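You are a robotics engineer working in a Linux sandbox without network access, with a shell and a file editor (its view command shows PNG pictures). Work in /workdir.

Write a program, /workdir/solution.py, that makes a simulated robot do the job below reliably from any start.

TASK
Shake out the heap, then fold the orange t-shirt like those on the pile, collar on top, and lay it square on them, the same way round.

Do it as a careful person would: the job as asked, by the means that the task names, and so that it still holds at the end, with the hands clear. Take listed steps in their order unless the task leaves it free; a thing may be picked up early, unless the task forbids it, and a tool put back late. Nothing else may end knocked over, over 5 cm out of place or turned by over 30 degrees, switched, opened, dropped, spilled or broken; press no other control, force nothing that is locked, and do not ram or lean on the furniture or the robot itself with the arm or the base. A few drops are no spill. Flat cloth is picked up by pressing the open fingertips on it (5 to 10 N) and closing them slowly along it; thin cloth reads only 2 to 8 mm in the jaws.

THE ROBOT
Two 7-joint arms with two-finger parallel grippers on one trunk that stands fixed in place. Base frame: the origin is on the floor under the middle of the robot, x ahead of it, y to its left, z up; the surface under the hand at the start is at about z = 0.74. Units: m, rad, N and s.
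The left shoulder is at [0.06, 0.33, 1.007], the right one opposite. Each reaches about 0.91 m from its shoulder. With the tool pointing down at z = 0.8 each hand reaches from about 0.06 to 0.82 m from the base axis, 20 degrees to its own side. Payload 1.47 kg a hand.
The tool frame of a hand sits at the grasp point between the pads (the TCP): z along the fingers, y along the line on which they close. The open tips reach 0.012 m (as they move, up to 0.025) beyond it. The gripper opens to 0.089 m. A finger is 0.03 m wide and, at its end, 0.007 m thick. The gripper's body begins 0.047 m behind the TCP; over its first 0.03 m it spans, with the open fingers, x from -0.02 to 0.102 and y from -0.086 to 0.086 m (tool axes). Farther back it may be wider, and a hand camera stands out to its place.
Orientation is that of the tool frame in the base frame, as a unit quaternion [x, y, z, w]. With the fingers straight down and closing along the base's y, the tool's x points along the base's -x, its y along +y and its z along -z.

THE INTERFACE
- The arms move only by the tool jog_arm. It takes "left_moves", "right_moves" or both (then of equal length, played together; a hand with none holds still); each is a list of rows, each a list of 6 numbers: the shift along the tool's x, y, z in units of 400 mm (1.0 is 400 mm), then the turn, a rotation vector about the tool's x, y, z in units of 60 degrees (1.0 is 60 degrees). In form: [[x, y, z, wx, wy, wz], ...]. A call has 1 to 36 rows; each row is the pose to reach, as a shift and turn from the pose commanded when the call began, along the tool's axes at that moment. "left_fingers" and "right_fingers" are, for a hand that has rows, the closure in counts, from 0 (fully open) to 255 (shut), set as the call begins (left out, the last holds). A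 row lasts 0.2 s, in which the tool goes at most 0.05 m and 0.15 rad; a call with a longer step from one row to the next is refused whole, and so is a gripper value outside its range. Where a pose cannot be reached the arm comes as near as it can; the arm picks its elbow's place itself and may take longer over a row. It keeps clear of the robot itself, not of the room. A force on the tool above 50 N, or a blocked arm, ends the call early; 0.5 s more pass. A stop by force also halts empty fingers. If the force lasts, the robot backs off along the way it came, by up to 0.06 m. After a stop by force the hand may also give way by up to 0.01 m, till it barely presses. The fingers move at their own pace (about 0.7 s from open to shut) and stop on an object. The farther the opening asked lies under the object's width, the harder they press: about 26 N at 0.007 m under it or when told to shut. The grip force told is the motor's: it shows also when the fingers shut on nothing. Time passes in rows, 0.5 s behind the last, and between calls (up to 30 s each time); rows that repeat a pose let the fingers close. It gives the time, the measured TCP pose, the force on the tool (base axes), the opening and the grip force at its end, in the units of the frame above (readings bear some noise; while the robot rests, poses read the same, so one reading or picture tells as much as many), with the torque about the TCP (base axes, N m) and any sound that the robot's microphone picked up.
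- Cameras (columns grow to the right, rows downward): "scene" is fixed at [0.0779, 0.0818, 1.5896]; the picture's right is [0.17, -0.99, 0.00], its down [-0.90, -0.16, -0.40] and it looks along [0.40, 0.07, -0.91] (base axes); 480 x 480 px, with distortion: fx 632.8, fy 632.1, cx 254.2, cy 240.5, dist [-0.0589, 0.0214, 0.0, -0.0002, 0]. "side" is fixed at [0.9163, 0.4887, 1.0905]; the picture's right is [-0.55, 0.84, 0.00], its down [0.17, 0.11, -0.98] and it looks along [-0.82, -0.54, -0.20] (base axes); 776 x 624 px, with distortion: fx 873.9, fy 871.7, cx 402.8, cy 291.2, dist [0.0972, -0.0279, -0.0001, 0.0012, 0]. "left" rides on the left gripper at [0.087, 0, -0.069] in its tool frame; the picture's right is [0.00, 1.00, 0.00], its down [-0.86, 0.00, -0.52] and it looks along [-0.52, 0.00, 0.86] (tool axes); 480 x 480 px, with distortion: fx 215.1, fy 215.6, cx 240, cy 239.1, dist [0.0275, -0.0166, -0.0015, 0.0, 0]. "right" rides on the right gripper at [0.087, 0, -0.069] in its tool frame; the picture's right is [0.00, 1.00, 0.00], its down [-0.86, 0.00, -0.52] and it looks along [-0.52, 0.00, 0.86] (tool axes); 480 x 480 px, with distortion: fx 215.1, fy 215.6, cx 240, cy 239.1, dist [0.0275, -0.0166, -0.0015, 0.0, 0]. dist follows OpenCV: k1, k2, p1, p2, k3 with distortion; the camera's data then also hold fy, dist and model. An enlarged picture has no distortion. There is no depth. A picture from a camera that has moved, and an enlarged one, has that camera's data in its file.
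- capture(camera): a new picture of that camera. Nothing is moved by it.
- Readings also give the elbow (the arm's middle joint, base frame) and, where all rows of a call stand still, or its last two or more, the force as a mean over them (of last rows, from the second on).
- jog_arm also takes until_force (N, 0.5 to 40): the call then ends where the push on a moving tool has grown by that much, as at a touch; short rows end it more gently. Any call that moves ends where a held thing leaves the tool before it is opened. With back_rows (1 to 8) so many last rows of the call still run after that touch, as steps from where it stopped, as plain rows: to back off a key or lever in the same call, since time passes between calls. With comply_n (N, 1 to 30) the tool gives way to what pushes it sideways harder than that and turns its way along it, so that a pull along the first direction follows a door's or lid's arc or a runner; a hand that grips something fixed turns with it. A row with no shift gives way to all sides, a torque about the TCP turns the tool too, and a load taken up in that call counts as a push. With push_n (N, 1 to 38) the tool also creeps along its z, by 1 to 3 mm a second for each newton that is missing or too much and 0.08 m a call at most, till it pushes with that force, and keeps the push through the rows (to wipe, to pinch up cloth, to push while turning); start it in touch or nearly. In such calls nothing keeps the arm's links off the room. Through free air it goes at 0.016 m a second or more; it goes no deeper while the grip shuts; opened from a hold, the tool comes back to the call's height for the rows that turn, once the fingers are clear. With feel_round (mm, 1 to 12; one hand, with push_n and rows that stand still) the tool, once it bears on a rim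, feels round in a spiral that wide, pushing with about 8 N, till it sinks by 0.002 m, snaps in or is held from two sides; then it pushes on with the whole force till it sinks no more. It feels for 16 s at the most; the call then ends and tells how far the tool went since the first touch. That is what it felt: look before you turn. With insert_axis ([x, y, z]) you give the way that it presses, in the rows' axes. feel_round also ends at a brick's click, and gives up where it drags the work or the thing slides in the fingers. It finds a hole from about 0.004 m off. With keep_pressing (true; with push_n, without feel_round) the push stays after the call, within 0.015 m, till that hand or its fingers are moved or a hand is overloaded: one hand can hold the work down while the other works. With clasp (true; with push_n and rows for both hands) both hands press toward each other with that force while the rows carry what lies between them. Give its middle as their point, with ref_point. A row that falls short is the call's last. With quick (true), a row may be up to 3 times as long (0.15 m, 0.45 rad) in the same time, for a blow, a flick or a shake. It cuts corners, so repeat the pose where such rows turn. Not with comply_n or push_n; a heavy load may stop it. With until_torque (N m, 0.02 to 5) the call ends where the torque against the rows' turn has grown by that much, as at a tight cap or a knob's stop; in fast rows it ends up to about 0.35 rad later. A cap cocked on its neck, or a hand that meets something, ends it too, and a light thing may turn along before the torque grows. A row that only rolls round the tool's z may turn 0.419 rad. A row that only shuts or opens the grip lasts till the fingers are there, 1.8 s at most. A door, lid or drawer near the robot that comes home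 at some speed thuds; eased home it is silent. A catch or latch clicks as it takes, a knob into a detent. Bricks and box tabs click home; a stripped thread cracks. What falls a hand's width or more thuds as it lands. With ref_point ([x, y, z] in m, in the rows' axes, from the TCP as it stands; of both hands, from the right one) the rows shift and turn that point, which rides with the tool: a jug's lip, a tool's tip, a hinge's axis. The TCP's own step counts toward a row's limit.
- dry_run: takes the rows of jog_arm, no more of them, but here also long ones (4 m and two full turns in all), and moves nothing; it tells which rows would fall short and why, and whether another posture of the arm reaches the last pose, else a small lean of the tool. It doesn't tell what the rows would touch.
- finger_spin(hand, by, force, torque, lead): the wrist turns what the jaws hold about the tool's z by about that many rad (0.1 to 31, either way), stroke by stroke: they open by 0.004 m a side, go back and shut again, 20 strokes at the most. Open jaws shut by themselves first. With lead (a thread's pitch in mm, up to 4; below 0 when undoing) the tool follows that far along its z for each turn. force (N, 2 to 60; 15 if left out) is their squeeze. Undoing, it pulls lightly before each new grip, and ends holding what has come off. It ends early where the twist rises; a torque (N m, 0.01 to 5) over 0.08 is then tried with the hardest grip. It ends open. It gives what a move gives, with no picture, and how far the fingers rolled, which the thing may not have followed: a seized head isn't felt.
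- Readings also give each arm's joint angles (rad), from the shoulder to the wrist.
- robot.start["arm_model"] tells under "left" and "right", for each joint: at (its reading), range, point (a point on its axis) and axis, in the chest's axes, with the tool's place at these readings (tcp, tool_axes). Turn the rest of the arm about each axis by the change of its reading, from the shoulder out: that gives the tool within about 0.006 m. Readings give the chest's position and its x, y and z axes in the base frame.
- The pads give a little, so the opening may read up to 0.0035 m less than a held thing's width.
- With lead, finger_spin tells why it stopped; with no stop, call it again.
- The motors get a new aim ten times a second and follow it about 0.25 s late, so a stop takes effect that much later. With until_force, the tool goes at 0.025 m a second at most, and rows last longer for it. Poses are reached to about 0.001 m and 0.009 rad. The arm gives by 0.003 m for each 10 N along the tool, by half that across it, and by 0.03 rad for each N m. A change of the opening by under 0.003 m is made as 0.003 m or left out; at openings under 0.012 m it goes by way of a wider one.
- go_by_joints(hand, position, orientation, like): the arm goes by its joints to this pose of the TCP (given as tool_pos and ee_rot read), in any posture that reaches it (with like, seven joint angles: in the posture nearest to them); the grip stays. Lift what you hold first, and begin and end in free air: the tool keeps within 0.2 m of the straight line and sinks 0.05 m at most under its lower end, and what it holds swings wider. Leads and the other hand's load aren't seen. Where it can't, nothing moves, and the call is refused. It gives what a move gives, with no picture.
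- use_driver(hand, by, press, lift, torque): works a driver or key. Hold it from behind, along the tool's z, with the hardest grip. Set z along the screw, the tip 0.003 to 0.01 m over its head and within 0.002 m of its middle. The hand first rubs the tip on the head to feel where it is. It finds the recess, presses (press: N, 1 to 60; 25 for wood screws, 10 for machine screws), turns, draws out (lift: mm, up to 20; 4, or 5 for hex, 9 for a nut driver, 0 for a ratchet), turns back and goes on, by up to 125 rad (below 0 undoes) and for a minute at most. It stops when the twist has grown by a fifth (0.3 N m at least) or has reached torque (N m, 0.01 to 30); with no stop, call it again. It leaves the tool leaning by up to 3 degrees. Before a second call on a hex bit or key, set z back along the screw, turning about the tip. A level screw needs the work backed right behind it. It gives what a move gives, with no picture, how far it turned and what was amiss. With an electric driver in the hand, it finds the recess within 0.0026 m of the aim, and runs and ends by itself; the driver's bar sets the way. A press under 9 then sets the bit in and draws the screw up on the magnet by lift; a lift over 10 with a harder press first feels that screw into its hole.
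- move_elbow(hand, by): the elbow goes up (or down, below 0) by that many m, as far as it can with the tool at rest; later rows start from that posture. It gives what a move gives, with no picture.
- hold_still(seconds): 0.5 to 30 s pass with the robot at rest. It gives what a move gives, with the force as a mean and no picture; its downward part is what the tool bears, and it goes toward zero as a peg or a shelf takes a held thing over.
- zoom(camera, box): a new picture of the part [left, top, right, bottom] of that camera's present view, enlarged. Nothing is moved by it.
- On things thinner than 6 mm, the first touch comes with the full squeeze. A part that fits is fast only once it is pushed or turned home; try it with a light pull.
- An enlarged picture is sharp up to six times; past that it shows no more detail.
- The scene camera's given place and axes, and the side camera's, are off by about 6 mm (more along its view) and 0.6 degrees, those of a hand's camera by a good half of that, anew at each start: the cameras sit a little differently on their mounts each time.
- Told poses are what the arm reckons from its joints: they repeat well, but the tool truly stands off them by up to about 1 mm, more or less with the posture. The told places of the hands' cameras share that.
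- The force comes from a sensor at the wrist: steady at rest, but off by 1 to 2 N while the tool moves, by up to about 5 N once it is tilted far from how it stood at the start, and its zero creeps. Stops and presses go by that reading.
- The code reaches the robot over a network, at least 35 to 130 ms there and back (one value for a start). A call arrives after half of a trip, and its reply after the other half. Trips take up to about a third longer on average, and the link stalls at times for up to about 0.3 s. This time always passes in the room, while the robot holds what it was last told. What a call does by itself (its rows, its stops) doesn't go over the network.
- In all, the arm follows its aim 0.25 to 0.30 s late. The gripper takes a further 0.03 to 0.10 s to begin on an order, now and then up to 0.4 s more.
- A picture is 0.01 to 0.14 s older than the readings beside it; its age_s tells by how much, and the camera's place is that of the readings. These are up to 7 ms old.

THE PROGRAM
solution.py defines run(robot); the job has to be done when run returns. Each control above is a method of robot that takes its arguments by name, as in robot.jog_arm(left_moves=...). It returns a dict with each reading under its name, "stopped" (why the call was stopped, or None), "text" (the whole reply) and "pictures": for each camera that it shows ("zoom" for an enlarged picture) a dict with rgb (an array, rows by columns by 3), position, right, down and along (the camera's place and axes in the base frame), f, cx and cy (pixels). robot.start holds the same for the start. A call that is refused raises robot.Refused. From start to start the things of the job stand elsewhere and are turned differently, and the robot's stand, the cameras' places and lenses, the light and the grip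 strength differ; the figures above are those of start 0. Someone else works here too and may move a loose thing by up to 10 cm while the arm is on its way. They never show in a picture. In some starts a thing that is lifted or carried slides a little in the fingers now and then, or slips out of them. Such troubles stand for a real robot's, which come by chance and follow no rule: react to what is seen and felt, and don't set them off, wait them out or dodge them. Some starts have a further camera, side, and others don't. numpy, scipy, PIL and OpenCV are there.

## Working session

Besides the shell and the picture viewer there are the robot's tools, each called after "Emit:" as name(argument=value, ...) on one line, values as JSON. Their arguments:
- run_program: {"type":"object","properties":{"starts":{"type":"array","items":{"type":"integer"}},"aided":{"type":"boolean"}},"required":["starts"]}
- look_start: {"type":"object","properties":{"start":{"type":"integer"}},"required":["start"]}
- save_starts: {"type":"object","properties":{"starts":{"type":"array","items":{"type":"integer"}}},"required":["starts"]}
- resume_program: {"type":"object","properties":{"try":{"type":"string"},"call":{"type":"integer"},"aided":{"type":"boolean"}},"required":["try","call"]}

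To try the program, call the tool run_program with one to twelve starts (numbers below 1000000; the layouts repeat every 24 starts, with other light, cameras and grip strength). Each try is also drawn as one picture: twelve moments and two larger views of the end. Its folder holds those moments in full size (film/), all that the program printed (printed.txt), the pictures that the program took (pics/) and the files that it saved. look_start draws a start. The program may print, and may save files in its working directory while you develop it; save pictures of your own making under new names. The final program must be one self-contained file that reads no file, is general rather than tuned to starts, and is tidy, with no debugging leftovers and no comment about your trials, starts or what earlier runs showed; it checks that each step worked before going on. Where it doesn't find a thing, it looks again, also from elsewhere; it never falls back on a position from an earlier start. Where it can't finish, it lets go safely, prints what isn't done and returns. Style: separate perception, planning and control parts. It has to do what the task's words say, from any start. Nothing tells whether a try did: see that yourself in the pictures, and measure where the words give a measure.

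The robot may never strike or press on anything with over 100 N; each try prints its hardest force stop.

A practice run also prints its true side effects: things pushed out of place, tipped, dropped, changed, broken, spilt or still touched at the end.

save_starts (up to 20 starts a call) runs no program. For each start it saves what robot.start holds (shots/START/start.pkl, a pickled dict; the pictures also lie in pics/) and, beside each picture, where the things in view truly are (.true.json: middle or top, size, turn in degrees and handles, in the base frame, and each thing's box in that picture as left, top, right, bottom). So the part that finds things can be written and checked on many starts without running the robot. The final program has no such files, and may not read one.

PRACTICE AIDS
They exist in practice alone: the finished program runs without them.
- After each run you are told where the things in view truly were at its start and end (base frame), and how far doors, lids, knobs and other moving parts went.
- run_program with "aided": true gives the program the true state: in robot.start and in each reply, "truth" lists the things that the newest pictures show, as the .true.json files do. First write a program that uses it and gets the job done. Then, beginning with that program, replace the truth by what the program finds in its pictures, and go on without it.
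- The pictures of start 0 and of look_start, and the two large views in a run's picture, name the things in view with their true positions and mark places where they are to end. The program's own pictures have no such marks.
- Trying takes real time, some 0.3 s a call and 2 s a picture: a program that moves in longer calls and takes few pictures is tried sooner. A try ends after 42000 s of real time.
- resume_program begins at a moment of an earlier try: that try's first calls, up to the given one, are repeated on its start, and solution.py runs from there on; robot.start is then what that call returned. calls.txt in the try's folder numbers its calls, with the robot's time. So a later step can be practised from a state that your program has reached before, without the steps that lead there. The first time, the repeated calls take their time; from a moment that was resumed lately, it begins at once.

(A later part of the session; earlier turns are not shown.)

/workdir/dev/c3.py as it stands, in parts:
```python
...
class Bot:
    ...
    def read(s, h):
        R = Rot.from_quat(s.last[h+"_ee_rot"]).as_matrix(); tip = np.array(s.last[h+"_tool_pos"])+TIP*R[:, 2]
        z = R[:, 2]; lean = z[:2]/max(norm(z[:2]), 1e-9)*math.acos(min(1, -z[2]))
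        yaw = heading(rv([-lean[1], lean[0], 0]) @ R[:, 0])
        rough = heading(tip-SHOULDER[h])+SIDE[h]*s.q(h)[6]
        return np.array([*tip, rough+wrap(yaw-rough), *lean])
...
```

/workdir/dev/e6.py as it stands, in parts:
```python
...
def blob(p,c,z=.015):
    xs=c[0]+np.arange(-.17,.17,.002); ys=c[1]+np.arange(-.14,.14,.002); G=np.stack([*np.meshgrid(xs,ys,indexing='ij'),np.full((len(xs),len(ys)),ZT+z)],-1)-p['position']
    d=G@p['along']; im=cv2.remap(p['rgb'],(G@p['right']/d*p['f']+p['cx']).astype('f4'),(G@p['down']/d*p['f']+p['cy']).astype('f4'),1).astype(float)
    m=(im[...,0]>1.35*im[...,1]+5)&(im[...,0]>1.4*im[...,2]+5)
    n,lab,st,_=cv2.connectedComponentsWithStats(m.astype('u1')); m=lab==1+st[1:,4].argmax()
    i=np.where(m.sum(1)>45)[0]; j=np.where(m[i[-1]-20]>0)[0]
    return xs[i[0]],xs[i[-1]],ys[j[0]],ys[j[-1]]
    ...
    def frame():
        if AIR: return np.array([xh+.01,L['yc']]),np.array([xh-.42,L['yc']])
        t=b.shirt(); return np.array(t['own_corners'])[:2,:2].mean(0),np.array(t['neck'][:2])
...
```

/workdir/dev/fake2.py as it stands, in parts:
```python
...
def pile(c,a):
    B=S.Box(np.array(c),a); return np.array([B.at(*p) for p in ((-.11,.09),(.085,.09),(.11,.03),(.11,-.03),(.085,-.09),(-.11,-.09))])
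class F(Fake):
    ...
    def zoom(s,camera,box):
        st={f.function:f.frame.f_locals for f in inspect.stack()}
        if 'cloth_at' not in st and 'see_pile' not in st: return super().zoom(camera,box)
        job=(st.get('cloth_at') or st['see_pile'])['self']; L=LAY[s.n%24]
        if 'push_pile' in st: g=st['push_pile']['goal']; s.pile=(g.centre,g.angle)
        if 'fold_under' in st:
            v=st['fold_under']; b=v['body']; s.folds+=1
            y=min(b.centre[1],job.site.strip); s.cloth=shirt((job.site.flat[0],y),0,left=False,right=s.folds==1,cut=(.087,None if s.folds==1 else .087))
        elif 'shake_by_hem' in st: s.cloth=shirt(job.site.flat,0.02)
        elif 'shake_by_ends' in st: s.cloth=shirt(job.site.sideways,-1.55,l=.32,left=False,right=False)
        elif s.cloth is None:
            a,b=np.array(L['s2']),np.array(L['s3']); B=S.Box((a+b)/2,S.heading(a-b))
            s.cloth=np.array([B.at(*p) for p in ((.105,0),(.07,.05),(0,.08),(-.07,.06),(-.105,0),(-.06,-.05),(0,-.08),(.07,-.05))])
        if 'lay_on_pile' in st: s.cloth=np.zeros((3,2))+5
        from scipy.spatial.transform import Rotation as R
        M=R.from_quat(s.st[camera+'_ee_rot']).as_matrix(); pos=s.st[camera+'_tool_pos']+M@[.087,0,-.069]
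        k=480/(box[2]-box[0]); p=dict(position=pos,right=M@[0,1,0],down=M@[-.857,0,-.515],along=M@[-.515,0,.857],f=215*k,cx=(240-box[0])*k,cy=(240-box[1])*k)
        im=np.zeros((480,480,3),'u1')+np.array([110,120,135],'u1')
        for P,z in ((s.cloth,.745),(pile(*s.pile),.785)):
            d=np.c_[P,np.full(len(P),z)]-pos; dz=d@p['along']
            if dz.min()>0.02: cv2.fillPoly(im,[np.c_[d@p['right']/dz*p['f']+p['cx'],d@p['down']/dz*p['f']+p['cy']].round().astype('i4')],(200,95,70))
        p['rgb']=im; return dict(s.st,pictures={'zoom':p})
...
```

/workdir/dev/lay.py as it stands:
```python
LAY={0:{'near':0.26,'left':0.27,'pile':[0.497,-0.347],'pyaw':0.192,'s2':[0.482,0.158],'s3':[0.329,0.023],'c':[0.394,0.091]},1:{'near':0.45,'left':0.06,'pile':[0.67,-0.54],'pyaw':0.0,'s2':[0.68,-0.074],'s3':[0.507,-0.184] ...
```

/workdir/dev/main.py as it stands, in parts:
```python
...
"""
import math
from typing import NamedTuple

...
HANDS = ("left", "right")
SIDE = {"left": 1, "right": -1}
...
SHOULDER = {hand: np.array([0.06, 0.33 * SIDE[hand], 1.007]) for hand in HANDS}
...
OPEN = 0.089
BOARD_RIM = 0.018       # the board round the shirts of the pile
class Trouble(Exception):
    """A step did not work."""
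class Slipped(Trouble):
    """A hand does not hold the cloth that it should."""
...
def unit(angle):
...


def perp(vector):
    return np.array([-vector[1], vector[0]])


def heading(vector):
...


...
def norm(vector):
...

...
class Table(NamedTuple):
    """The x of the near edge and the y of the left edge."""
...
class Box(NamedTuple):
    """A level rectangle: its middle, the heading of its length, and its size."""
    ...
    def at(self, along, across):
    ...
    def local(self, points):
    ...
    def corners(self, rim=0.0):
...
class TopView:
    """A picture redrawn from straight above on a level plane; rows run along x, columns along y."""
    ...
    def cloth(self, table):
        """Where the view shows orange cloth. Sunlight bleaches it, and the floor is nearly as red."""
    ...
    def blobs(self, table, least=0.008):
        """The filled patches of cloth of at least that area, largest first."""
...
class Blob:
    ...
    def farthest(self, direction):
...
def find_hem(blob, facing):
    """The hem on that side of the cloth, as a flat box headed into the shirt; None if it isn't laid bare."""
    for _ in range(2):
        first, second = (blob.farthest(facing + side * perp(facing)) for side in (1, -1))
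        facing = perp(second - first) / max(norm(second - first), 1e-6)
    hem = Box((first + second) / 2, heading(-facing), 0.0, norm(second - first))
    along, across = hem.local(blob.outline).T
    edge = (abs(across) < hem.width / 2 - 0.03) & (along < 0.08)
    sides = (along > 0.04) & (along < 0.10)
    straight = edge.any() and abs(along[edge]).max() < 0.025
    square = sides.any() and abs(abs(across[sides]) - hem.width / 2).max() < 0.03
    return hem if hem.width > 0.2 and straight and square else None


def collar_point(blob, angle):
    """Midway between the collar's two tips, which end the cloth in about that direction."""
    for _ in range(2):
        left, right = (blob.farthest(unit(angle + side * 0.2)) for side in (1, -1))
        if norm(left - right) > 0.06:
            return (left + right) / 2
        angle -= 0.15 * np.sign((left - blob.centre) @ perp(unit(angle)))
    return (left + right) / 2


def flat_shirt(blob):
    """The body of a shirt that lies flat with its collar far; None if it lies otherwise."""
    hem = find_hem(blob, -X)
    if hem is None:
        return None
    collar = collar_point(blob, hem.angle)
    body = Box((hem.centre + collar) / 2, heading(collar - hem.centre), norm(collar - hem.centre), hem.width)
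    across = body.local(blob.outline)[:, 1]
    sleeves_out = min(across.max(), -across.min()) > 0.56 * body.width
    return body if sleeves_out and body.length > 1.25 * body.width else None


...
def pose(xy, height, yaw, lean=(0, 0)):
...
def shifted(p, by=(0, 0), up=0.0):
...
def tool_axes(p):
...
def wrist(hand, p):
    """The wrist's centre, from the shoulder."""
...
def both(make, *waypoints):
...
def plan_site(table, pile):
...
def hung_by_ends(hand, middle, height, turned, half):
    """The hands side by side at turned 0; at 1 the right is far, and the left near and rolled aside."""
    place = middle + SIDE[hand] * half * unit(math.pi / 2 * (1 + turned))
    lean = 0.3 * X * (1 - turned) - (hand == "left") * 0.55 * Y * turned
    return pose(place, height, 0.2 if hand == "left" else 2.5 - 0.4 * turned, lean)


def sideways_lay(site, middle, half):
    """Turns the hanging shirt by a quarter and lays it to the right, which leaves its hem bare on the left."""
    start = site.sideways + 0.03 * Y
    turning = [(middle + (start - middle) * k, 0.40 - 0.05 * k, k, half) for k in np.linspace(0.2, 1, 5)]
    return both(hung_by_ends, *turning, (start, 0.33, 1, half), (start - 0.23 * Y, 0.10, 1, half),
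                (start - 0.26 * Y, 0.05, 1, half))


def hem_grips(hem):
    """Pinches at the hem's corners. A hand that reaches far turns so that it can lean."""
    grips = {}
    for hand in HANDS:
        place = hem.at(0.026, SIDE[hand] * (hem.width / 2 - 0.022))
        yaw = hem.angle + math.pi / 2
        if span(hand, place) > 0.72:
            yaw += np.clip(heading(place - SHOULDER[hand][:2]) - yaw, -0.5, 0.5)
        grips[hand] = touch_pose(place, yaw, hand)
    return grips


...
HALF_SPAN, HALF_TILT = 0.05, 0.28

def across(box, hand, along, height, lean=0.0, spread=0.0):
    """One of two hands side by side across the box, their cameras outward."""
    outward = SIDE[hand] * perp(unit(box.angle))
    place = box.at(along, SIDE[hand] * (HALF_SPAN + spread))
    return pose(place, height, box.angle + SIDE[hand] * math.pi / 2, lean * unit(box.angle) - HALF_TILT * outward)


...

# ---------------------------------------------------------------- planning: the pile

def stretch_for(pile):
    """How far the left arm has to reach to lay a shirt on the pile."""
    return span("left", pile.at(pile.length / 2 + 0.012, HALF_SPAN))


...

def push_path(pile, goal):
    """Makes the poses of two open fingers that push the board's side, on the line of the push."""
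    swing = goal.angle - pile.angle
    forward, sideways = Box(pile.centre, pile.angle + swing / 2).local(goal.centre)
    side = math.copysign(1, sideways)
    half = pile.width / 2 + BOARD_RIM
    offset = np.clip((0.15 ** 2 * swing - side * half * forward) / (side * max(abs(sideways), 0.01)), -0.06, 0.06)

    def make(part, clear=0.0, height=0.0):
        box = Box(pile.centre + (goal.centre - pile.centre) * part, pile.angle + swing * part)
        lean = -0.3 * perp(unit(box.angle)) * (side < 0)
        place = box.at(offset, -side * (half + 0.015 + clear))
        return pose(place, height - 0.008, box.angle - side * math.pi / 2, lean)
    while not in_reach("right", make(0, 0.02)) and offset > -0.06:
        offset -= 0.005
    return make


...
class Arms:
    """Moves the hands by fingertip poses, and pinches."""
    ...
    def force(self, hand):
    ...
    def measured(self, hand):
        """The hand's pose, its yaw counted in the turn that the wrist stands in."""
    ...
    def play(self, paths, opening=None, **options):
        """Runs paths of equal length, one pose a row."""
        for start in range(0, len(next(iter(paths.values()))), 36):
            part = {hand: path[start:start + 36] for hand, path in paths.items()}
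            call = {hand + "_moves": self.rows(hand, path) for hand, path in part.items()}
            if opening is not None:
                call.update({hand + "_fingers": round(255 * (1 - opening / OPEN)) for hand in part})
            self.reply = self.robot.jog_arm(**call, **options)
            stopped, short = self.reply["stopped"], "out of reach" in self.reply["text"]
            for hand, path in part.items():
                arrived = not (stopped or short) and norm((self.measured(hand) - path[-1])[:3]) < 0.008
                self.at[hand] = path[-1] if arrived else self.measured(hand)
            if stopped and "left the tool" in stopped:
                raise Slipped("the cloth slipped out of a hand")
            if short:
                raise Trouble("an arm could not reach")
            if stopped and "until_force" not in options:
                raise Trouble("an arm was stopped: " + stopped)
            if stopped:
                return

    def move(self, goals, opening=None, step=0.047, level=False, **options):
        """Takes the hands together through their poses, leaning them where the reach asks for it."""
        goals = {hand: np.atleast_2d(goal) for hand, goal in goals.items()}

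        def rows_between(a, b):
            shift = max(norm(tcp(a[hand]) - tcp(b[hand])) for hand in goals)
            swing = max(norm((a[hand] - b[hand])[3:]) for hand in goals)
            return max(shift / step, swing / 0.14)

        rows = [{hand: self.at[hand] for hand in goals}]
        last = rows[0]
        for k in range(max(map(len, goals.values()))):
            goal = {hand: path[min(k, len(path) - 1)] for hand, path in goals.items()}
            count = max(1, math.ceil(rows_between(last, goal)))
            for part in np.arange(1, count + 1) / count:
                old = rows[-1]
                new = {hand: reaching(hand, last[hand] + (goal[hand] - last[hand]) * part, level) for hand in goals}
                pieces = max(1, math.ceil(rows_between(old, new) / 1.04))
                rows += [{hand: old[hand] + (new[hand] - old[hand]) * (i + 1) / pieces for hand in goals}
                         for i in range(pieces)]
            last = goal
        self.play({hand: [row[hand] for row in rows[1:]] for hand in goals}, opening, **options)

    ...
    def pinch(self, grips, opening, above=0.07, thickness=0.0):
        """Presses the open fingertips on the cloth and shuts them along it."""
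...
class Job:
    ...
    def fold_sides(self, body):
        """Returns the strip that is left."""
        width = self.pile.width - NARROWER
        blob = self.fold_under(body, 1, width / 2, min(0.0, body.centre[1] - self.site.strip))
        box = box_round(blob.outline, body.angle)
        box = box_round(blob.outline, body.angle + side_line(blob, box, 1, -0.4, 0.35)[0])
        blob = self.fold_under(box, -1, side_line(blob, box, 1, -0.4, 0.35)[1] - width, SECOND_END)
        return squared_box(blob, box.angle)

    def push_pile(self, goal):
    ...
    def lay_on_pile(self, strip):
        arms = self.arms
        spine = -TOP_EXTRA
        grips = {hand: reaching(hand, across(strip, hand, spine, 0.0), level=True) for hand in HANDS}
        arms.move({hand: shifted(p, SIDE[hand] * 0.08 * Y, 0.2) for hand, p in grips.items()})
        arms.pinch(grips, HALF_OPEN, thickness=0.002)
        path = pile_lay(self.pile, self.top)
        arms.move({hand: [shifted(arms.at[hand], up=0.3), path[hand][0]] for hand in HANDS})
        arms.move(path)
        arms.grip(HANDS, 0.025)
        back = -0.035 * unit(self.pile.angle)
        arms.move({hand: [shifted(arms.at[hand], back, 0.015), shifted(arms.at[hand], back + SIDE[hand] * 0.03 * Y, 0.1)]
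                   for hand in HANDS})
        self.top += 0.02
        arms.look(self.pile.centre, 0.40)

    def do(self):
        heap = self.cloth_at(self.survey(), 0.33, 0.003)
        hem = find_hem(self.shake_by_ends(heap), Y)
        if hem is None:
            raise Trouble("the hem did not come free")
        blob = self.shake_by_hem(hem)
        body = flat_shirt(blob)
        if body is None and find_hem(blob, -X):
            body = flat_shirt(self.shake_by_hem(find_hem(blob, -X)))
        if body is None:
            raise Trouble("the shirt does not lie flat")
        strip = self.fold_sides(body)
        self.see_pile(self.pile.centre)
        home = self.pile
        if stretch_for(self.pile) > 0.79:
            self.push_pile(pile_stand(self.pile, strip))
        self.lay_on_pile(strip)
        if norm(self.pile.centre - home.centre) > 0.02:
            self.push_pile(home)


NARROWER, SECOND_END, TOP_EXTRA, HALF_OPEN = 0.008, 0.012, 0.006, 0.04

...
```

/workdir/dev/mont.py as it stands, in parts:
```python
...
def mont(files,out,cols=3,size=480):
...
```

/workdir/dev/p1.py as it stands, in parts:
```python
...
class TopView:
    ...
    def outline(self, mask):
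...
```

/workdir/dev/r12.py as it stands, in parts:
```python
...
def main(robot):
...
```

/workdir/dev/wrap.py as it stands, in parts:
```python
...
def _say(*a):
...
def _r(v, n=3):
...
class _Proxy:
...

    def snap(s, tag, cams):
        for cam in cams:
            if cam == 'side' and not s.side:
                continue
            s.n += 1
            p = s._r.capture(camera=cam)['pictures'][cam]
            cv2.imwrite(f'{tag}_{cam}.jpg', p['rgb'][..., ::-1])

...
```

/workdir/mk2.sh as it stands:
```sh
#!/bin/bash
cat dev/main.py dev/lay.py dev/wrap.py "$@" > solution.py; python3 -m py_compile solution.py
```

```bash
cd /workdir && cat > /tmp/v.py <<'E'
import sys,pickle
sys.path.insert(0,'/workdir/dev')
from main import *; from lay import LAY; from mont import mont
L=LAY[2]; p,t=pickle.load(open(f'/workdir/runs/016_start2/v05.pkl','rb')); c=np.array([.57,-.12]); T=Table(L['near'],L['left'])
v=TopView(p,c-.3,c+.3,.005); m=v.cloth(T)
mont([v.rgb[::-1,::-1,::-1].astype('u1').copy(),np.dstack([m[::-1,::-1].astype('u1')*255]*3)],'/workdir/view/m.png',2,500)
for q in ((.6,-.1),(.68,-.1),(.5,-.08),(.6,0.05),(.8,-.2),(.7,-.09)):
    i,j=((np.array(q)-(c-.3))*1000).astype(int); print(q,v.rgb[i,j].round())
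E
python3 /tmp/v.py
```

```text
(0.6, -0.1) [233. 122.  89.]
(0.68, -0.1) [254. 194. 147.]
(0.5, -0.08) [252. 218. 171.]
(0.6, 0.05) [247. 249. 254.]
(0.8, -0.2) [247. 250. 255.]
(0.7, -0.09) [254. 194. 149.]
```

View /workdir/view/m.png

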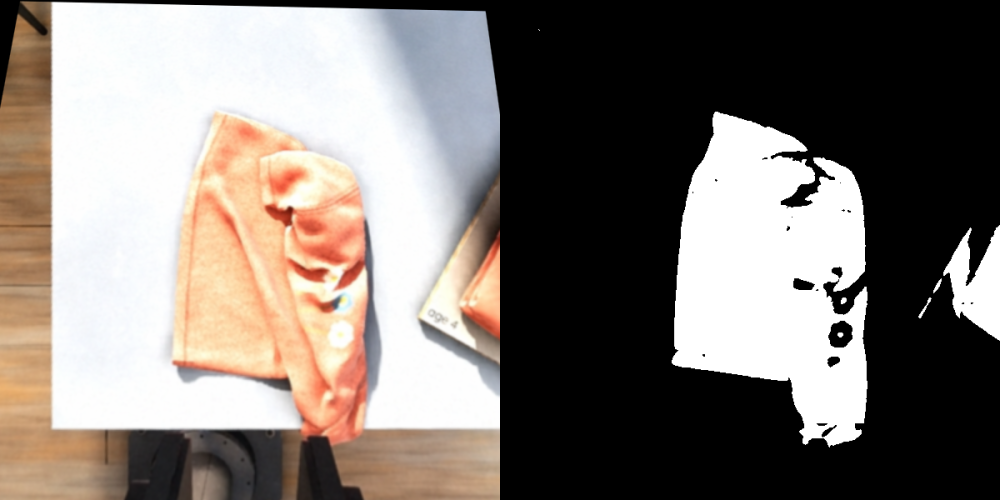

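```bash
cd /workdir
python3 - <<'E'
s=open('dev/main.py').read()
def rep(a,b,new):
    global s
    i=s.index(a); j=s.index(b,i); s=s[:i]+new+s[j:]
def sub(a,b):
    global s
    assert a in s,a
    s=s.replace(a,b)
rep("def collar_point","def flat_shirt",'''def collar_point(blob, angle):
    """Midway between the collar's two tips, which end the cloth in about that direction."""
    hull = cv2.convexHull(blob.outline.astype("f4"))[:, 0].astype(float)
    edges = np.roll(hull, -1, axis=0) - hull
    middles = hull + edges / 2
    bridging = (abs(edges @ perp(unit(angle))) > 0.06) & (abs(edges @ perp(unit(angle))) < 0.13)
    return middles[np.where(bridging, middles @ unit(angle), middles @ unit(angle) - 0.02).argmax()]


''')
sub("abs(along[edge]).max() < 0.025","abs(along[edge]).max() < 0.03")
sub("hem.width / 2).max() < 0.03","hem.width / 2).max() < 0.05")
sub("sides = (along > 0.04) & (along < 0.10)","sides = (along > 0.04) & (along < 0.08)")
rep("def sideways_lay","def hem_grips",'''def sideways_lay(site, middle, half):
    """Turns the hanging shirt by a quarter and lays it to the right, which leaves its hem bare on the left."""
    start = site.sideways + 0.03 * Y
    turning = [(middle + (start - middle) * k, 0.40 - 0.05 * k, k, half - 0.014 * k) for k in np.linspace(0.2, 1, 5)]
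    return both(hung_by_ends, *turning, (start, 0.33, 1, half - 0.014), (start - 0.23 * Y, 0.10, 1, half - 0.014),
                (start - 0.26 * Y, 0.04, 1, half - 0.02))


''')
rep("def across(","# ---------------------------------------------------------------- planning: the pile",'''def across(box, hand, along, height, pitch=0.0):
    """One of two hands side by side across the box, their cameras outward and their fingertips inward."""
    side = SIDE[hand]
    lean = pitch * unit(box.angle) - side * HALF_TILT * perp(unit(box.angle))
    return pose(box.at(along, side * HALF_SPAN), height, box.angle + side * (math.pi + pitch * HALF_TILT) / 2, lean)


def pile_lay(pile, top):
    """Draws the doubled shirt onto the pile from the collar's end, the hands pitched as their reach asks."""
    def make(hand, along, height):
        for pitch in np.arange(0.22, 1.0, 0.05):
            if all(norm(wrist(h, across(pile, h, along, top + height, pitch))) < 0.625 for h in HANDS):
                break
        return across(pile, hand, along, top + height, pitch)
    end = pile.length / 2
    return both(make, (end, 0.25), (end + 0.012, 0.215), (0.05, 0.15), (0.04 - end, 0.04), (SPINE - end, 0.022))


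SPINE = 0.01


''')
rep("def stretch_for","def push_path",'''def awkwardness(pile, top):
    """How far the left arm has to pitch, overreach and twist to lay a shirt on the pile."""
    far = across(pile, "left", pile.length / 2 + 0.012, top + 0.215, 0.6)
    near = across(pile, "left", -pile.length / 2, top)
    twist = near[3] - heading(near[:2] - SHOULDER["left"][:2])
    return 6 * max(0.0, norm(wrist("left", far)) - 0.625) + max(0.0, twist - 2.95)


def push_offset(pile, goal):
    """Where along the board's side a push from the pile to the goal bears, and how aslant it is."""
    swing = goal.angle - pile.angle
    forward, sideways = Box(pile.centre, pile.angle + swing / 2).local(goal.centre)
    slant = forward / max(abs(sideways), 0.01)
    return 0.15 ** 2 * swing / math.copysign(max(abs(sideways), 0.01), sideways) - (pile.width / 2 + BOARD_RIM) * slant, slant


def pile_stand(pile, top, strip, table):
    """The place for the pile, one push away and clear of the strip, that suits both hands best."""
    best, least = pile, awkwardness(pile, top)
    limit = strip.corners()[:, 1].min() - 0.015
    for distance, way, swing in itertools.product(np.arange(0.05, 0.4, 0.015), np.arange(-0.6, 0.81, 0.1),
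                                                  np.arange(-0.3, 0.31, 0.075)):
        goal = pile._replace(centre=pile.centre + distance * perp(unit(way)), angle=pile.angle + swing)
        offset, slant = push_offset(pile, goal)
        board = goal.corners(BOARD_RIM)
        if abs(offset) < 0.07 and abs(slant) < 0.4 and board[:, 1].max() < limit and board[:, 0].min() > table.near:
            cost = awkwardness(goal, top) + 0.02 + 0.3 * distance + 0.15 * abs(swing) + 0.1 * abs(slant)
            if cost < least:
                best, least = goal, cost
    return best


''')
rep("    swing = goal.angle - pile.angle\n    forward, sideways = Box(pile.centre, pile.angle + swing / 2).local(goal.centre)\n    side =","    def make(part, clear",'''    swing = goal.angle - pile.angle
    side = math.copysign(1, pile.local(goal.centre)[1])
    half = pile.width / 2 + BOARD_RIM
    offset = np.clip(push_offset(pile, goal)[0], -0.06, 0.06)

''')
sub("import math\n","import itertools\nimport math\n")
rep("        if stretch_for(self.pile) > 0.79:","        self.lay_on_pile",'''        stand = pile_stand(self.pile, self.top, strip, self.table)
        if stand is not self.pile:
            self.push_pile(stand)
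''')
rep("            stopped, short = self.reply","    def move(",'''            stopped, short = self.reply["stopped"], "out of reach" in self.reply["text"]
            missed = False
            for hand, path in part.items():
                error = self.measured(hand) - path[-1]
                off = norm(error[:3]) > 0.008 and norm(self.force(hand)) < 4
                self.at[hand] = self.measured(hand) if stopped or short or off else path[-1]
                missed |= short and (norm(error[:3]) > 0.03 or norm(error[4:]) > 0.3)
            if stopped and "left the tool" in stopped:
                raise Slipped("the cloth slipped out of a hand")
            if missed:
                raise Trouble("an arm could not reach")
            if stopped and "until_force" not in options:
                raise Trouble("an arm was stopped: " + stopped)
            if stopped:
                return

''')
sub("min(0.0, body.centre[1] - self.site.strip)","min(FIRST_END, body.centre[1] + 0.028 - self.site.strip)")
sub("NARROWER, SECOND_END,","FIRST_END = 0.0\nNARROWER, SECOND_END,")
sub("0.55 * Y * turned","0.5 * Y * turned")
sub("        arms.pinch(grips, HALF_OPEN, thickness=0.002)","        arms.pinch(grips, HALF_OPEN, thickness=0.002)")
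open('dev/main.py','w').write(s)
E
cat > dev/t3.py <<'E'
import sys,pickle,glob,time
sys.path.insert(0,'/workdir/dev')
import main
from main import *; from lay import LAY
main.HALF_SPAN,main.HALF_TILT=.045,.3
B=Box(np.zeros(2),0.)
print([np.round(tool_axes(across(B,h,0,0,.9))[:,1],2) for h in HANDS])
TP={1:(0.70,-0.485,6),3:(0.503,-0.517,-12),5:(0.626,-0.444,9),8:(0.536,-0.469,19),15:(0.621,-0.45,27)}
for n in range(24):
    L=LAY[n]; T=Table(L['near'],L['left']); P=Box(np.array(L['pile']),L['pyaw'],.221,.183)
    if n in TP: P=Box(np.array(TP[n][:2]),math.radians(TP[n][2]),.221,.183)
    S=plan_site(T,P); y=max(S.strip,S.flat[1]+.028); strip=Box(np.array([S.flat[0]+.19,y]),0,.43,.18)
    t=time.time(); G=pile_stand(P,.053,strip,T); path=pile_lay(G,.053)['left']
    print(n,'strip',round(y,2),np.round([*P.centre,P.angle],2),'->',np.round([*G.centre,G.angle],2),'awk',round(awkwardness(G,.053),2),'pitch',np.round([p[4:]@unit(G.angle) for p in path[:3]],2),'w',np.round([norm(wrist('left',p)) for p in path[:2]],3),np.round(push_offset(P,G),2))
print(time.time()-t)
E
python3 dev/t3.py; python3 /tmp/v.py >/dev/null; cat > /tmp/v2.py <<'E'
import sys,pickle,glob
sys.path.insert(0,'/workdir/dev')
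from main import *; from lay import LAY
for n in (0,4,7,9,13):
  L=LAY[n]; T=Table(L['near'],L['left']); o=[]
  for v in (6,7,8):
    p,t=pickle.load(open(f'/workdir/runs/016_start{n}/v0{v}.pkl','rb')); t=[x for x in t if x['name']=='orange t-shirt'][0]; c=np.array(t['centre'][:2]); b=TopView(p,c-.33,c+.33,.005).blobs(T)[0]
    o.append([int((collar_point(b,a)-t['neck'][:2])[1]*1000) for a in (-.12,0,.12)])
  print(n,o)
E
python3 /tmp/v2.py
```

```text
[array([0.64, 0.25, 0.73]), array([-0.64,  0.25, -0.73])]
0 strip 0.06 [ 0.5  -0.35  0.19] -> [ 0.49 -0.3   0.19] awk 0.0 pitch [0.47 0.42 0.22] w [0.621 0.621] [ 0.   -0.01]
1 strip -0.05 [ 0.7  -0.48  0.1 ] -> [ 0.6  -0.3   0.18] awk 0.25 pitch [0.97 0.97 0.52] w [0.629 0.628] [ 0.05 -0.37]
2 strip 0.0 [ 0.55 -0.49 -0.51] -> [ 0.58 -0.24 -0.21] awk 0.12 pitch [0.72 0.72 0.37] w [0.623 0.624] [ 0.06 -0.26]
3 strip 0.0 [ 0.5  -0.52 -0.21] -> [ 0.53 -0.26 -0.21] awk 0.0 pitch [0.62 0.62 0.22] w [0.618 0.618] [ 0.01 -0.11]
4 strip 0.0 [ 0.42 -0.54  0.28] -> [ 0.4  -0.38  0.13] awk 0.0 pitch [0.67 0.62 0.22] w [0.624 0.622] [-0.03  0.1 ]
5 strip 0.03 [ 0.63 -0.44  0.16] -> [ 0.58 -0.23  0.16] awk 0.0 pitch [0.57 0.57 0.22] w [0.624 0.621] [ 0.   -0.04]
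6 strip 0.0 [ 0.58 -0.48 -0.04] -> [ 0.58 -0.22 -0.03] awk 0.0 pitch [0.62 0.62 0.22] w [0.618 0.617] [ 0.   -0.04]
7 strip 0.0 [ 0.44 -0.42 -0.18] -> [ 0.45 -0.33 -0.17] awk 0.0 pitch [0.62 0.62 0.22] w [0.622 0.62 ] [-0.    0.03]
8 strip 0.0 [ 0.54 -0.47  0.33] -> [ 0.49 -0.32  0.26] awk 0.0 pitch [0.62 0.52 0.22] w [0.622 0.625] [-0.01 -0.01]
9 strip 0.0 [ 0.49 -0.48 -0.05] -> [ 0.49 -0.3  -0.05] awk 0.0 pitch [0.57 0.57 0.22] w [0.624 0.621] [ 0.01 -0.05]
10 strip -0.04 [ 0.56 -0.48  0.3 ] -> [ 0.51 -0.31  0.3 ] awk 0.0 pitch [0.62 0.52 0.22] w [0.621 0.624] [ 0. -0.]
11 strip 0.0 [ 0.65 -0.48 -0.3 ] -> [ 0.6  -0.22  0.  ] awk 0.04 pitch [0.67 0.67 0.27] w [0.621 0.62 ] [ 0.07 -0.36]
12 strip -0.05 [ 0.52 -0.5  -0.47] -> [ 0.52 -0.29 -0.17] awk 0.07 pitch [0.72 0.67 0.32] w [0.617 0.625] [ 0.07 -0.33]
13 strip 0.0 [ 0.55 -0.48 -0.42] -> [ 0.55 -0.24 -0.19] awk 0.0 pitch [0.62 0.62 0.22] w [0.619 0.618] [ 0.06 -0.32]
14 strip 0.0 [ 0.51 -0.47 -0.3 ] -> [ 0.51 -0.27 -0.3 ] awk 0.0 pitch [0.62 0.62 0.22] w [0.618 0.618] [ 0.03 -0.31]
15 strip 0.03 [ 0.62 -0.45  0.47] -> [ 0.57 -0.27  0.32] awk 0.0 pitch [0.67 0.62 0.22] w [0.624 0.623] [-0.03  0.1 ]
16 strip 0.01 [ 0.5  -0.4   0.26] -> [ 0.48 -0.33  0.19] awk 0.0 pitch [0.62 0.57 0.22] w [0.621 0.62 ] [-0.02  0.02]
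17 strip -0.1 [ 0.49 -0.58 -0.1 ] -> [ 0.44 -0.34 -0.1 ] awk 0.0 pitch [0.62 0.62 0.22] w [0.624 0.621] [ 0.03 -0.31]
18 strip -0.09 [ 0.53 -0.53  0.33] -> [ 0.47 -0.34  0.18] awk 0.0 pitch [0.67 0.62 0.22] w [0.623 0.622] [-0.01 -0.04]
19 strip 0.33 [ 0.62 -0.09  0.28] -> [ 0.62 -0.09  0.28] awk 0.0 pitch [0.32 0.32 0.22] w [0.609 0.604] [0. 0.]
20 strip -0.07 [ 0.44 -0.59  0.28] -> [ 0.41 -0.37  0.13] awk 0.0 pitch [0.67 0.62 0.22] w [0.624 0.622] [-0.03  0.1 ]
21 strip -0.1 [ 0.6  -0.63  0.04] -> [ 0.51 -0.32  0.04] awk 0.07 pitch [0.72 0.72 0.32] w [0.623 0.621] [ 0.03 -0.27]
22 strip -0.05 [ 0.63 -0.51 -0.14] -> [ 0.56 -0.28  0.09] awk 0.04 pitch [0.72 0.67 0.27] w [0.618 0.622] [ 0.06 -0.34]
23 strip -0.05 [ 0.57 -0.47  0.1 ] -> [ 0.53 -0.29  0.11] awk 0.0 pitch [0.67 0.62 0.22] w [0.619 0.622] [ 0.01 -0.1 ]
0.4127984046936035
0 [[1, 1, 1], [2, 2, 2], [0, 0, 0]]
4 [[9, 9, 9], [10, 10, 10], [6, 6, 6]]
7 [[3, 3, 3], [3, 3, 3], [3, 3, 3]]
9 [[4, 4, 4], [4, 4, 4], [4, 4, 4]]
13 [[0, 0, 0], [0, 0, 0], [0, 0, 0]]
```

```bash
cd /workdir && sed -i 's/side \* (math.pi + pitch \* HALF_TILT) \/ 2/side * (math.pi - pitch * HALF_TILT) \/ 2/' dev/main.py && python3 dev/t3.py | head -1 && cat >> dev/wrap.py <<'E'


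def _after_lay(job):
    arms, pile = job.arms, job.pile
    arms.robot.film = False
    try:
        arms.move({h: shifted(arms.at[h], up=0.05) for h in HANDS})
        arms.move({h: pose(pile.at(0, SIDE[h] * 0.2), 0.13, pile.angle + SIDE[h] * 1.57, -SIDE[h] * 0.45 * perp(unit(pile.angle))) for h in HANDS}, OPEN)
        for h in HANDS:
            arms.robot.n += 1
            cv2.imwrite(f'sideview_{h}.jpg', arms.robot._r.zoom(camera=h, box=[90, 20, 390, 320])['pictures']['zoom']['rgb'][..., ::-1])
        arms.move({h: shifted(arms.at[h], up=0.1) for h in HANDS})
    except (Trouble, arms.robot.Refused) as e:
        _say('sideview failed', e)


_look = Arms.look


def _look2(self, place, height):
    fr = _inspect.stack()[1]
    if fr.function == 'lay_on_pile':
        _after_lay(fr.frame.f_locals['self'])
    return _look(self, place, height)


Arms.look = _look2
E
sed -i "s/    def snap(s, tag, cams):/    def snap(s, tag, cams):\n        cams = [c for c in cams if c != 'side' or s.side]/" dev/wrap.py
sed -i "s/if 'cloth_at' not in st and 'see_pile' not in st: return/if 'cloth_at' not in st and 'see_pile' not in st: return/" dev/fake2.py
cat > dev/x19.py <<'E'
VARIANTS = {}
for ns, v in (((0, 5, 11, 13), (0.033, 0.36)), ((2, 4, 9, 22), (0.044, 0.3)), ((7, 8, 14, 16), (0.055, 0.24))):
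    for n in ns:
        VARIANTS[n] = dict(HALF_SPAN=v[0], HALF_TILT=v[1])
E
./mk2.sh dev/x19.py && python3 dev/fake2.py 0 2 4 5 7 8 9 11 13 14 16 22
```

```text
[array([ 0.6, -0. ,  0.8]), array([-0.6, -0. , -0.8])]
0 104 TROUBLE Traceback (most recent call last):
  File "/workdir/solution.py", line 872, in run
    EXPERIMENT(proxy)
    ~~~~~~~~~~^^^^^^^
  File "/workdir/solution.py", line 887, in EXPERIMENT
    Job(robot).do()
    ~~~~~~~~~~~~~^^
  File "/workdir/solution.py", line 755, in do
    raise Trouble("the shirt does not lie flat")
solution.Trouble: the shirt does not lie flat


2 176 ok
4 168 ok
5 163 ok
7 94 TROUBLE Traceback (most recent call last):
  File "/workdir/solution.py", line 872, in run
    EXPERIMENT(proxy)
    ~~~~~~~~~~^^^^^^^
  File "/workdir/solution.py", line 887, in EXPERIMENT
    Job(robot).do()
    ~~~~~~~~~~~~~^^
  File "/workdir/solution.py", line 755, in do
    raise Trouble("the shirt does not lie flat")
solution.Trouble: the shirt does not lie flat


8 157 ok
9 86 TROUBLE Traceback (most recent call last):
  File "/workdir/solution.py", line 872, in run
    EXPERIMENT(proxy)
    ~~~~~~~~~~^^^^^^^
  File "/workdir/solution.py", line 887, in EXPERIMENT
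    Job(robot).do()
    ~~~~~~~~~~~~~^^
  File "/workdir/solution.py", line 755, in do
    raise Trouble("the shirt does not lie flat")
solution.Trouble: the shirt does not lie flat


11 179 ok
13 172 ok
14 95 TROUBLE Traceback (most recent call last):
  File "/workdir/solution.py", line 872, in run
    EXPERIMENT(proxy)
    ~~~~~~~~~~^^^^^^^
  File "/workdir/solution.py", line 887, in EXPERIMENT
    Job(robot).do()
    ~~~~~~~~~~~~~^^
  File "/workdir/solution.py", line 755, in do
    raise Trouble("the shirt does not lie flat")
solution.Trouble: the shirt does not lie flat


16 95 TROUBLE Traceback (most recent call last):
  File "/workdir/solution.py", line 872, in run
    EXPERIMENT(proxy)
    ~~~~~~~~~~^^^^^^^
  File "/workdir/solution.py", line 887, in EXPERIMENT
    Job(robot).do()
    ~~~~~~~~~~~~~^^
  File "/workdir/solution.py", line 755, in do
    raise Trouble("the shirt does not lie flat")
solution.Trouble: the shirt does not lie flat


22 176 ok
```

```bash
cd /workdir && python3 - <<'E'
s=open('dev/main.py').read()
i=s.index("def collar_point"); j=s.index("def flat_shirt")
s=s[:i]+'''def collar_point(blob, angle):
    """Midway between the collar's two tips, which end the cloth in about that direction."""
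    pairs = [[blob.farthest(unit(angle + tilt + side)) for side in (0.12, -0.12)] for tilt in np.arange(-0.2, 0.21, 0.05)]
    pairs = [pair for pair in pairs if 0.07 < norm(pair[0] - pair[1]) < 0.13] or pairs
    return max((np.mean(pair, axis=0) for pair in pairs), key=lambda middle: middle @ unit(angle))


'''+s[j:]
open('dev/main.py','w').write(s)
E
python3 /tmp/v2.py; ./mk2.sh dev/x19.py && python3 dev/fake2.py 0 7 9 14 16 | cut -c1-100
```

```text
0 [[0, 0, 0], [2, 2, 2], [0, 0, 1]]
4 [[9, 9, 9], [9, 9, 9], [6, 6, 6]]
7 [[3, 3, 3], [1, 1, 1], [2, 2, 2]]
9 [[2, 2, 4], [2, 2, 4], [4, 4, 4]]
13 [[-1, -1, -1], [-2, -2, -2], [-2, -2, -2]]
0 192 ok
7 174 ok
9 177 ok
14 186 ok
16 184 ok
```

Emit:
run_program(starts=[0,2,4,5,7,8,9,11,13,14,16,22], aided=true)

```text
start 0: the program ran to its end; ended at 248 s after 218 calls; force stops 0; side effects: none; picture: runs/019_start0/film.png
truly, at the start (base frame, m): orange t-shirt middle [0.394, 0.091, 0.772], its own corners (two of the hem, then the upper outer ends) [[0.414, 0.014, 0.741], [0.392, 0.084, 0.741], [0.482, 0.158, 0.741], [0.329, 0.023, 0.741]], the middle of its top edge [0.401, 0.178, 0.745], 21% lying open; folded orange t-shirt middle [0.497, -0.347, 0.783], turned -79.0 degrees; folded orange t-shirt middle [0.495, -0.351, 0.762], turned -80.0 degrees
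truly, at the end (base frame, m): orange t-shirt middle [0.488, -0.341, 0.811], its own corners (two of the hem, then the upper outer ends) [[0.49, -0.243, 0.794], [0.591, -0.348, 0.802], [0.504, -0.341, 0.809], [0.55, -0.284, 0.814]], the middle of its top edge [0.594, -0.342, 0.799], 28% lying open; folded orange t-shirt middle [0.498, -0.339, 0.783], turned -77.0 degrees; folded orange t-shirt middle [0.496, -0.342, 0.762], turned -78.0 degrees; pile board middle [0.493, -0.342, 0.746], turned -78.0 degrees

start 2: the program ran to its end; ended at 231 s after 199 calls; force stops 0; side effects: none; picture: runs/019_start2/film.png
truly, at the start (base frame, m): orange t-shirt middle [0.481, -0.057, 0.772], its own corners (two of the hem, then the upper outer ends) [[0.48, -0.137, 0.741], [0.477, -0.064, 0.741], [0.583, -0.015, 0.741], [0.4, -0.107, 0.741]], the middle of its top edge [0.509, 0.025, 0.745], 21% lying open; folded orange t-shirt middle [0.553, -0.487, 0.783], turned -119.0 degrees; folded orange t-shirt middle [0.549, -0.488, 0.762], turned -120.0 degrees; pile board middle [0.547, -0.486, 0.746], turned -120.0 degrees
truly, at the end (base frame, m): orange t-shirt middle [0.555, -0.453, 0.805], its own corners (two of the hem, then the upper outer ends) [[0.675, -0.445, 0.797], [0.582, -0.551, 0.816], [0.6, -0.493, 0.813], [0.599, -0.468, 0.803]], the middle of its top edge [0.659, -0.497, 0.795], 31% lying open; folded orange t-shirt middle [0.553, -0.474, 0.783], turned -120.0 degrees; folded orange t-shirt middle [0.549, -0.476, 0.762], turned -121.0 degrees; pile board middle [0.547, -0.474, 0.746], turned -120.0 degrees

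start 4: the program ran to its end; ended at 39 s after 28 calls; force stops 0; side effects: fair tee is still touched; picture: runs/019_start4/film.png
truly, at the start (base frame, m): orange t-shirt middle [0.378, -0.086, 0.772], its own corners (two of the hem, then the upper outer ends) [[0.394, -0.164, 0.741], [0.376, -0.094, 0.741], [0.469, -0.023, 0.741], [0.31, -0.152, 0.741]], the middle of its top edge [0.388, 0.0, 0.745], 20% lying open; folded orange t-shirt middle [0.415, -0.535, 0.783], turned -74.0 degrees
truly, at the end (base frame, m): orange t-shirt middle [0.584, -0.202, 0.759], its own corners (two of the hem, then the upper outer ends) [[0.71, -0.03, 0.742], [0.425, -0.055, 0.742], [0.378, -0.253, 0.782], [0.768, -0.276, 0.758]], the middle of its top edge [0.574, -0.2, 0.742], 54% lying open; pile board middle [0.41, -0.539, 0.746], turned -75.0 degrees

start 5: the program ran to its end; ended at 68 s after 58 calls; force stops 0; side effects: fair tee is still touched; picture: runs/019_start5/film.png
truly, at the start (base frame, m): orange t-shirt middle [0.634, 0.09, 0.772], its own corners (two of the hem, then the upper outer ends) [[0.654, 0.013, 0.741], [0.632, 0.083, 0.741], [0.722, 0.157, 0.741], [0.569, 0.022, 0.741]], the middle of its top edge [0.641, 0.177, 0.745], 21% lying open
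truly, at the end (base frame, m): orange t-shirt middle [0.68, -0.166, 0.753], its own corners (two of the hem, then the upper outer ends) [[0.797, -0.015, 0.741], [0.507, -0.038, 0.753], [0.464, -0.249, 0.751], [0.867, -0.222, 0.757]], the middle of its top edge [0.664, -0.173, 0.742], 53% lying open; folded orange t-shirt middle [0.626, -0.444, 0.783], turned -81.0 degrees; pile board middle [0.621, -0.448, 0.746], turned -81.0 degrees; folded orange t-shirt middle [0.624, -0.448, 0.762], turned -82.0 degrees

start 7: the program ran to its end; ended at 221 s after 207 calls; force stops 0; side effects: none; picture: runs/019_start7/film.png
truly, at the start (base frame, m): orange t-shirt middle [0.434, -0.052, 0.772], its own corners (two of the hem, then the upper outer ends) [[0.406, -0.126, 0.741], [0.428, -0.056, 0.741], [0.544, -0.047, 0.741], [0.341, -0.07, 0.741]], the middle of its top edge [0.488, 0.016, 0.745], 20% lying open; folded orange t-shirt middle [0.435, -0.423, 0.783], turned -100.0 degrees; folded orange t-shirt middle [0.432, -0.425, 0.762], turned -101.0 degrees; pile board middle [0.429, -0.424, 0.746], turned -100.0 degrees
truly, at the end (base frame, m): orange t-shirt middle [0.431, -0.404, 0.808], its own corners (two of the hem, then the upper outer ends) [[0.516, -0.354, 0.8], [0.499, -0.486, 0.807], [0.484, -0.412, 0.812], [0.498, -0.425, 0.801]], the middle of its top edge [0.537, -0.415, 0.795], 29% lying open; folded orange t-shirt middle [0.438, -0.416, 0.783], turned -98.0 degrees; folded orange t-shirt middle [0.435, -0.419, 0.762], turned -99.0 degrees; pile board middle [0.433, -0.418, 0.746], turned -98.0 degrees

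start 8: the program ran to its end; ended at 247 s after 205 calls; force stops 0; side effects: none; picture: runs/019_start8/film.png
truly, at the start (base frame, m): orange t-shirt middle [0.517, -0.058, 0.772], its own corners (two of the hem, then the upper outer ends) [[0.515, -0.138, 0.741], [0.513, -0.065, 0.741], [0.619, -0.017, 0.741], [0.436, -0.107, 0.741]], the middle of its top edge [0.546, 0.024, 0.745], 21% lying open
truly, at the end (base frame, m): orange t-shirt middle [0.524, -0.459, 0.807], its own corners (two of the hem, then the upper outer ends) [[0.589, -0.371, 0.799], [0.632, -0.521, 0.819], [0.566, -0.423, 0.812], [0.56, -0.445, 0.801]], the middle of its top edge [0.626, -0.428, 0.795], 29% lying open; folded orange t-shirt middle [0.535, -0.459, 0.783], turned -70.0 degrees; folded orange t-shirt middle [0.534, -0.463, 0.762], turned -71.0 degrees; pile board middle [0.531, -0.463, 0.746], turned -70.0 degrees

start 9: the program ran to its end; ended at 230 s after 211 calls; force stops 0; side effects: none; picture: runs/019_start9/film.png
truly, at the start (base frame, m): orange t-shirt middle [0.424, 0.049, 0.772], its own corners (two of the hem, then the upper outer ends) [[0.441, -0.028, 0.741], [0.422, 0.042, 0.741], [0.514, 0.113, 0.741], [0.357, -0.016, 0.741]], the middle of its top edge [0.434, 0.136, 0.745], 21% lying open; folded orange t-shirt middle [0.494, -0.485, 0.783], turned -93.0 degrees
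truly, at the end (base frame, m): orange t-shirt middle [0.48, -0.474, 0.807], its own corners (two of the hem, then the upper outer ends) [[0.565, -0.413, 0.8], [0.566, -0.526, 0.81], [0.549, -0.46, 0.808], [0.514, -0.49, 0.801]], the middle of its top edge [0.593, -0.482, 0.795], 29% lying open; folded orange t-shirt middle [0.495, -0.48, 0.783], turned -91.0 degrees; folded orange t-shirt middle [0.493, -0.483, 0.762], turned -93.0 degrees; pile board middle [0.49, -0.482, 0.746], turned -92.0 degrees

start 11: the program ran to its end; ended at 246 s after 204 calls; force stops 0; side effects: none; picture: runs/019_start11/film.png
truly, at the start (base frame, m): orange t-shirt middle [0.598, 0.012, 0.772], its own corners (two of the hem, then the upper outer ends) [[0.6, -0.067, 0.741], [0.594, 0.005, 0.741], [0.698, 0.059, 0.741], [0.519, -0.04, 0.741]], the middle of its top edge [0.623, 0.095, 0.745], 20% lying open; folded orange t-shirt middle [0.651, -0.478, 0.783], turned -107.0 degrees
truly, at the end (base frame, m): orange t-shirt middle [0.637, -0.471, 0.808], its own corners (two of the hem, then the upper outer ends) [[0.744, -0.44, 0.8], [0.703, -0.549, 0.798], [0.691, -0.469, 0.813], [0.656, -0.506, 0.806]], the middle of its top edge [0.743, -0.497, 0.795], 27% lying open; folded orange t-shirt middle [0.648, -0.473, 0.783], turned -106.0 degrees; folded orange t-shirt middle [0.644, -0.475, 0.762], turned -107.0 degrees; pile board middle [0.642, -0.474, 0.746], turned -106.0 degrees

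start 13: the program ran to its end; ended at 243 s after 205 calls; force stops 0; side effects: none; picture: runs/019_start13/film.png
truly, at the start (base frame, m): orange t-shirt middle [0.509, -0.079, 0.772], its own corners (two of the hem, then the upper outer ends) [[0.543, -0.151, 0.741], [0.508, -0.086, 0.741], [0.582, 0.004, 0.741], [0.458, -0.158, 0.741]], the middle of its top edge [0.499, 0.007, 0.745], 20% lying open; folded orange t-shirt middle [0.551, -0.483, 0.783], turned -114.0 degrees; folded orange t-shirt middle [0.547, -0.485, 0.762], turned -115.0 degrees; pile board middle [0.544, -0.483, 0.746], turned -114.0 degrees
truly, at the end (base frame, m): orange t-shirt middle [0.536, -0.474, 0.808], its own corners (two of the hem, then the upper outer ends) [[0.646, -0.44, 0.795], [0.595, -0.594, 0.795], [0.59, -0.475, 0.812], [0.56, -0.505, 0.805]], the middle of its top edge [0.64, -0.519, 0.795], 30% lying open; folded orange t-shirt middle [0.551, -0.479, 0.783], turned -113.0 degrees; folded orange t-shirt middle [0.547, -0.481, 0.762], turned -114.0 degrees; pile board middle [0.545, -0.479, 0.746], turned -113.0 degrees

start 14: the program ran to its end; ended at 232 s after 208 calls; force stops 0; side effects: none; picture: runs/019_start14/film.png
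truly, at the start (base frame, m): orange t-shirt middle [0.463, -0.087, 0.772], its own corners (two of the hem, then the upper outer ends) [[0.448, -0.165, 0.741], [0.458, -0.093, 0.741], [0.57, -0.062, 0.741], [0.375, -0.122, 0.741]], the middle of its top edge [0.504, -0.011, 0.745], 21% lying open; folded orange t-shirt middle [0.509, -0.467, 0.783], turned -107.0 degrees; folded orange t-shirt middle [0.505, -0.469, 0.762], turned -108.0 degrees; pile board middle [0.503, -0.468, 0.746], turned -108.0 degrees
truly, at the end (base frame, m): orange t-shirt middle [0.5, -0.456, 0.806], its own corners (two of the hem, then the upper outer ends) [[0.605, -0.403, 0.798], [0.561, -0.544, 0.801], [0.553, -0.463, 0.808], [0.548, -0.488, 0.807]], the middle of its top edge [0.61, -0.491, 0.795], 31% lying open; folded orange t-shirt middle [0.51, -0.463, 0.783], turned -105.0 degrees; folded orange t-shirt middle [0.507, -0.465, 0.762], turned -106.0 degrees; pile board middle [0.504, -0.464, 0.746], turned -106.0 degrees

start 16: the program ran to its end; ended at 129 s after 90 calls; force stops 0; side effects: none; picture: runs/019_start16/film.png
truly, at the start (base frame, m): orange t-shirt middle [0.475, 0.053, 0.772], its own corners (two of the hem, then the upper outer ends) [[0.483, -0.026, 0.741], [0.471, 0.046, 0.741], [0.571, 0.106, 0.741], [0.4, -0.006, 0.741]], the middle of its top edge [0.494, 0.137, 0.745], 21% lying open; folded orange t-shirt middle [0.497, -0.404, 0.783], turned -75.0 degrees; folded orange t-shirt middle [0.496, -0.408, 0.762], turned -76.0 degrees; pile board middle [0.493, -0.408, 0.746], turned -76.0 degrees
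truly, at the end (base frame, m): orange t-shirt middle [0.478, -0.032, 0.745], its own corners (two of the hem, then the upper outer ends) [[0.292, 0.132, 0.742], [0.271, -0.157, 0.751], [0.583, -0.158, 0.759], [0.573, 0.134, 0.75]], the middle of its top edge [0.674, -0.058, 0.743], 85% lying open

start 22: the program ran to its end; ended at 133 s after 108 calls; force stops 0; side effects: none; picture: runs/019_start22/film.png
truly, at the start (base frame, m): orange t-shirt middle [0.623, -0.131, 0.772], its own corners (two of the hem, then the upper outer ends) [[0.62, -0.21, 0.741], [0.619, -0.138, 0.741], [0.726, -0.092, 0.741], [0.541, -0.178, 0.741]], the middle of its top edge [0.654, -0.05, 0.745], 20% lying open; folded orange t-shirt middle [0.63, -0.511, 0.783], turned -98.0 degrees
truly, at the end (base frame, m): orange t-shirt middle [0.617, -0.076, 0.746], its own corners (two of the hem, then the upper outer ends) [[0.394, 0.003, 0.741], [0.396, -0.188, 0.741], [0.756, -0.214, 0.756], [0.722, -0.12, 0.741]], the middle of its top edge [0.813, -0.068, 0.742], 68% lying open
```

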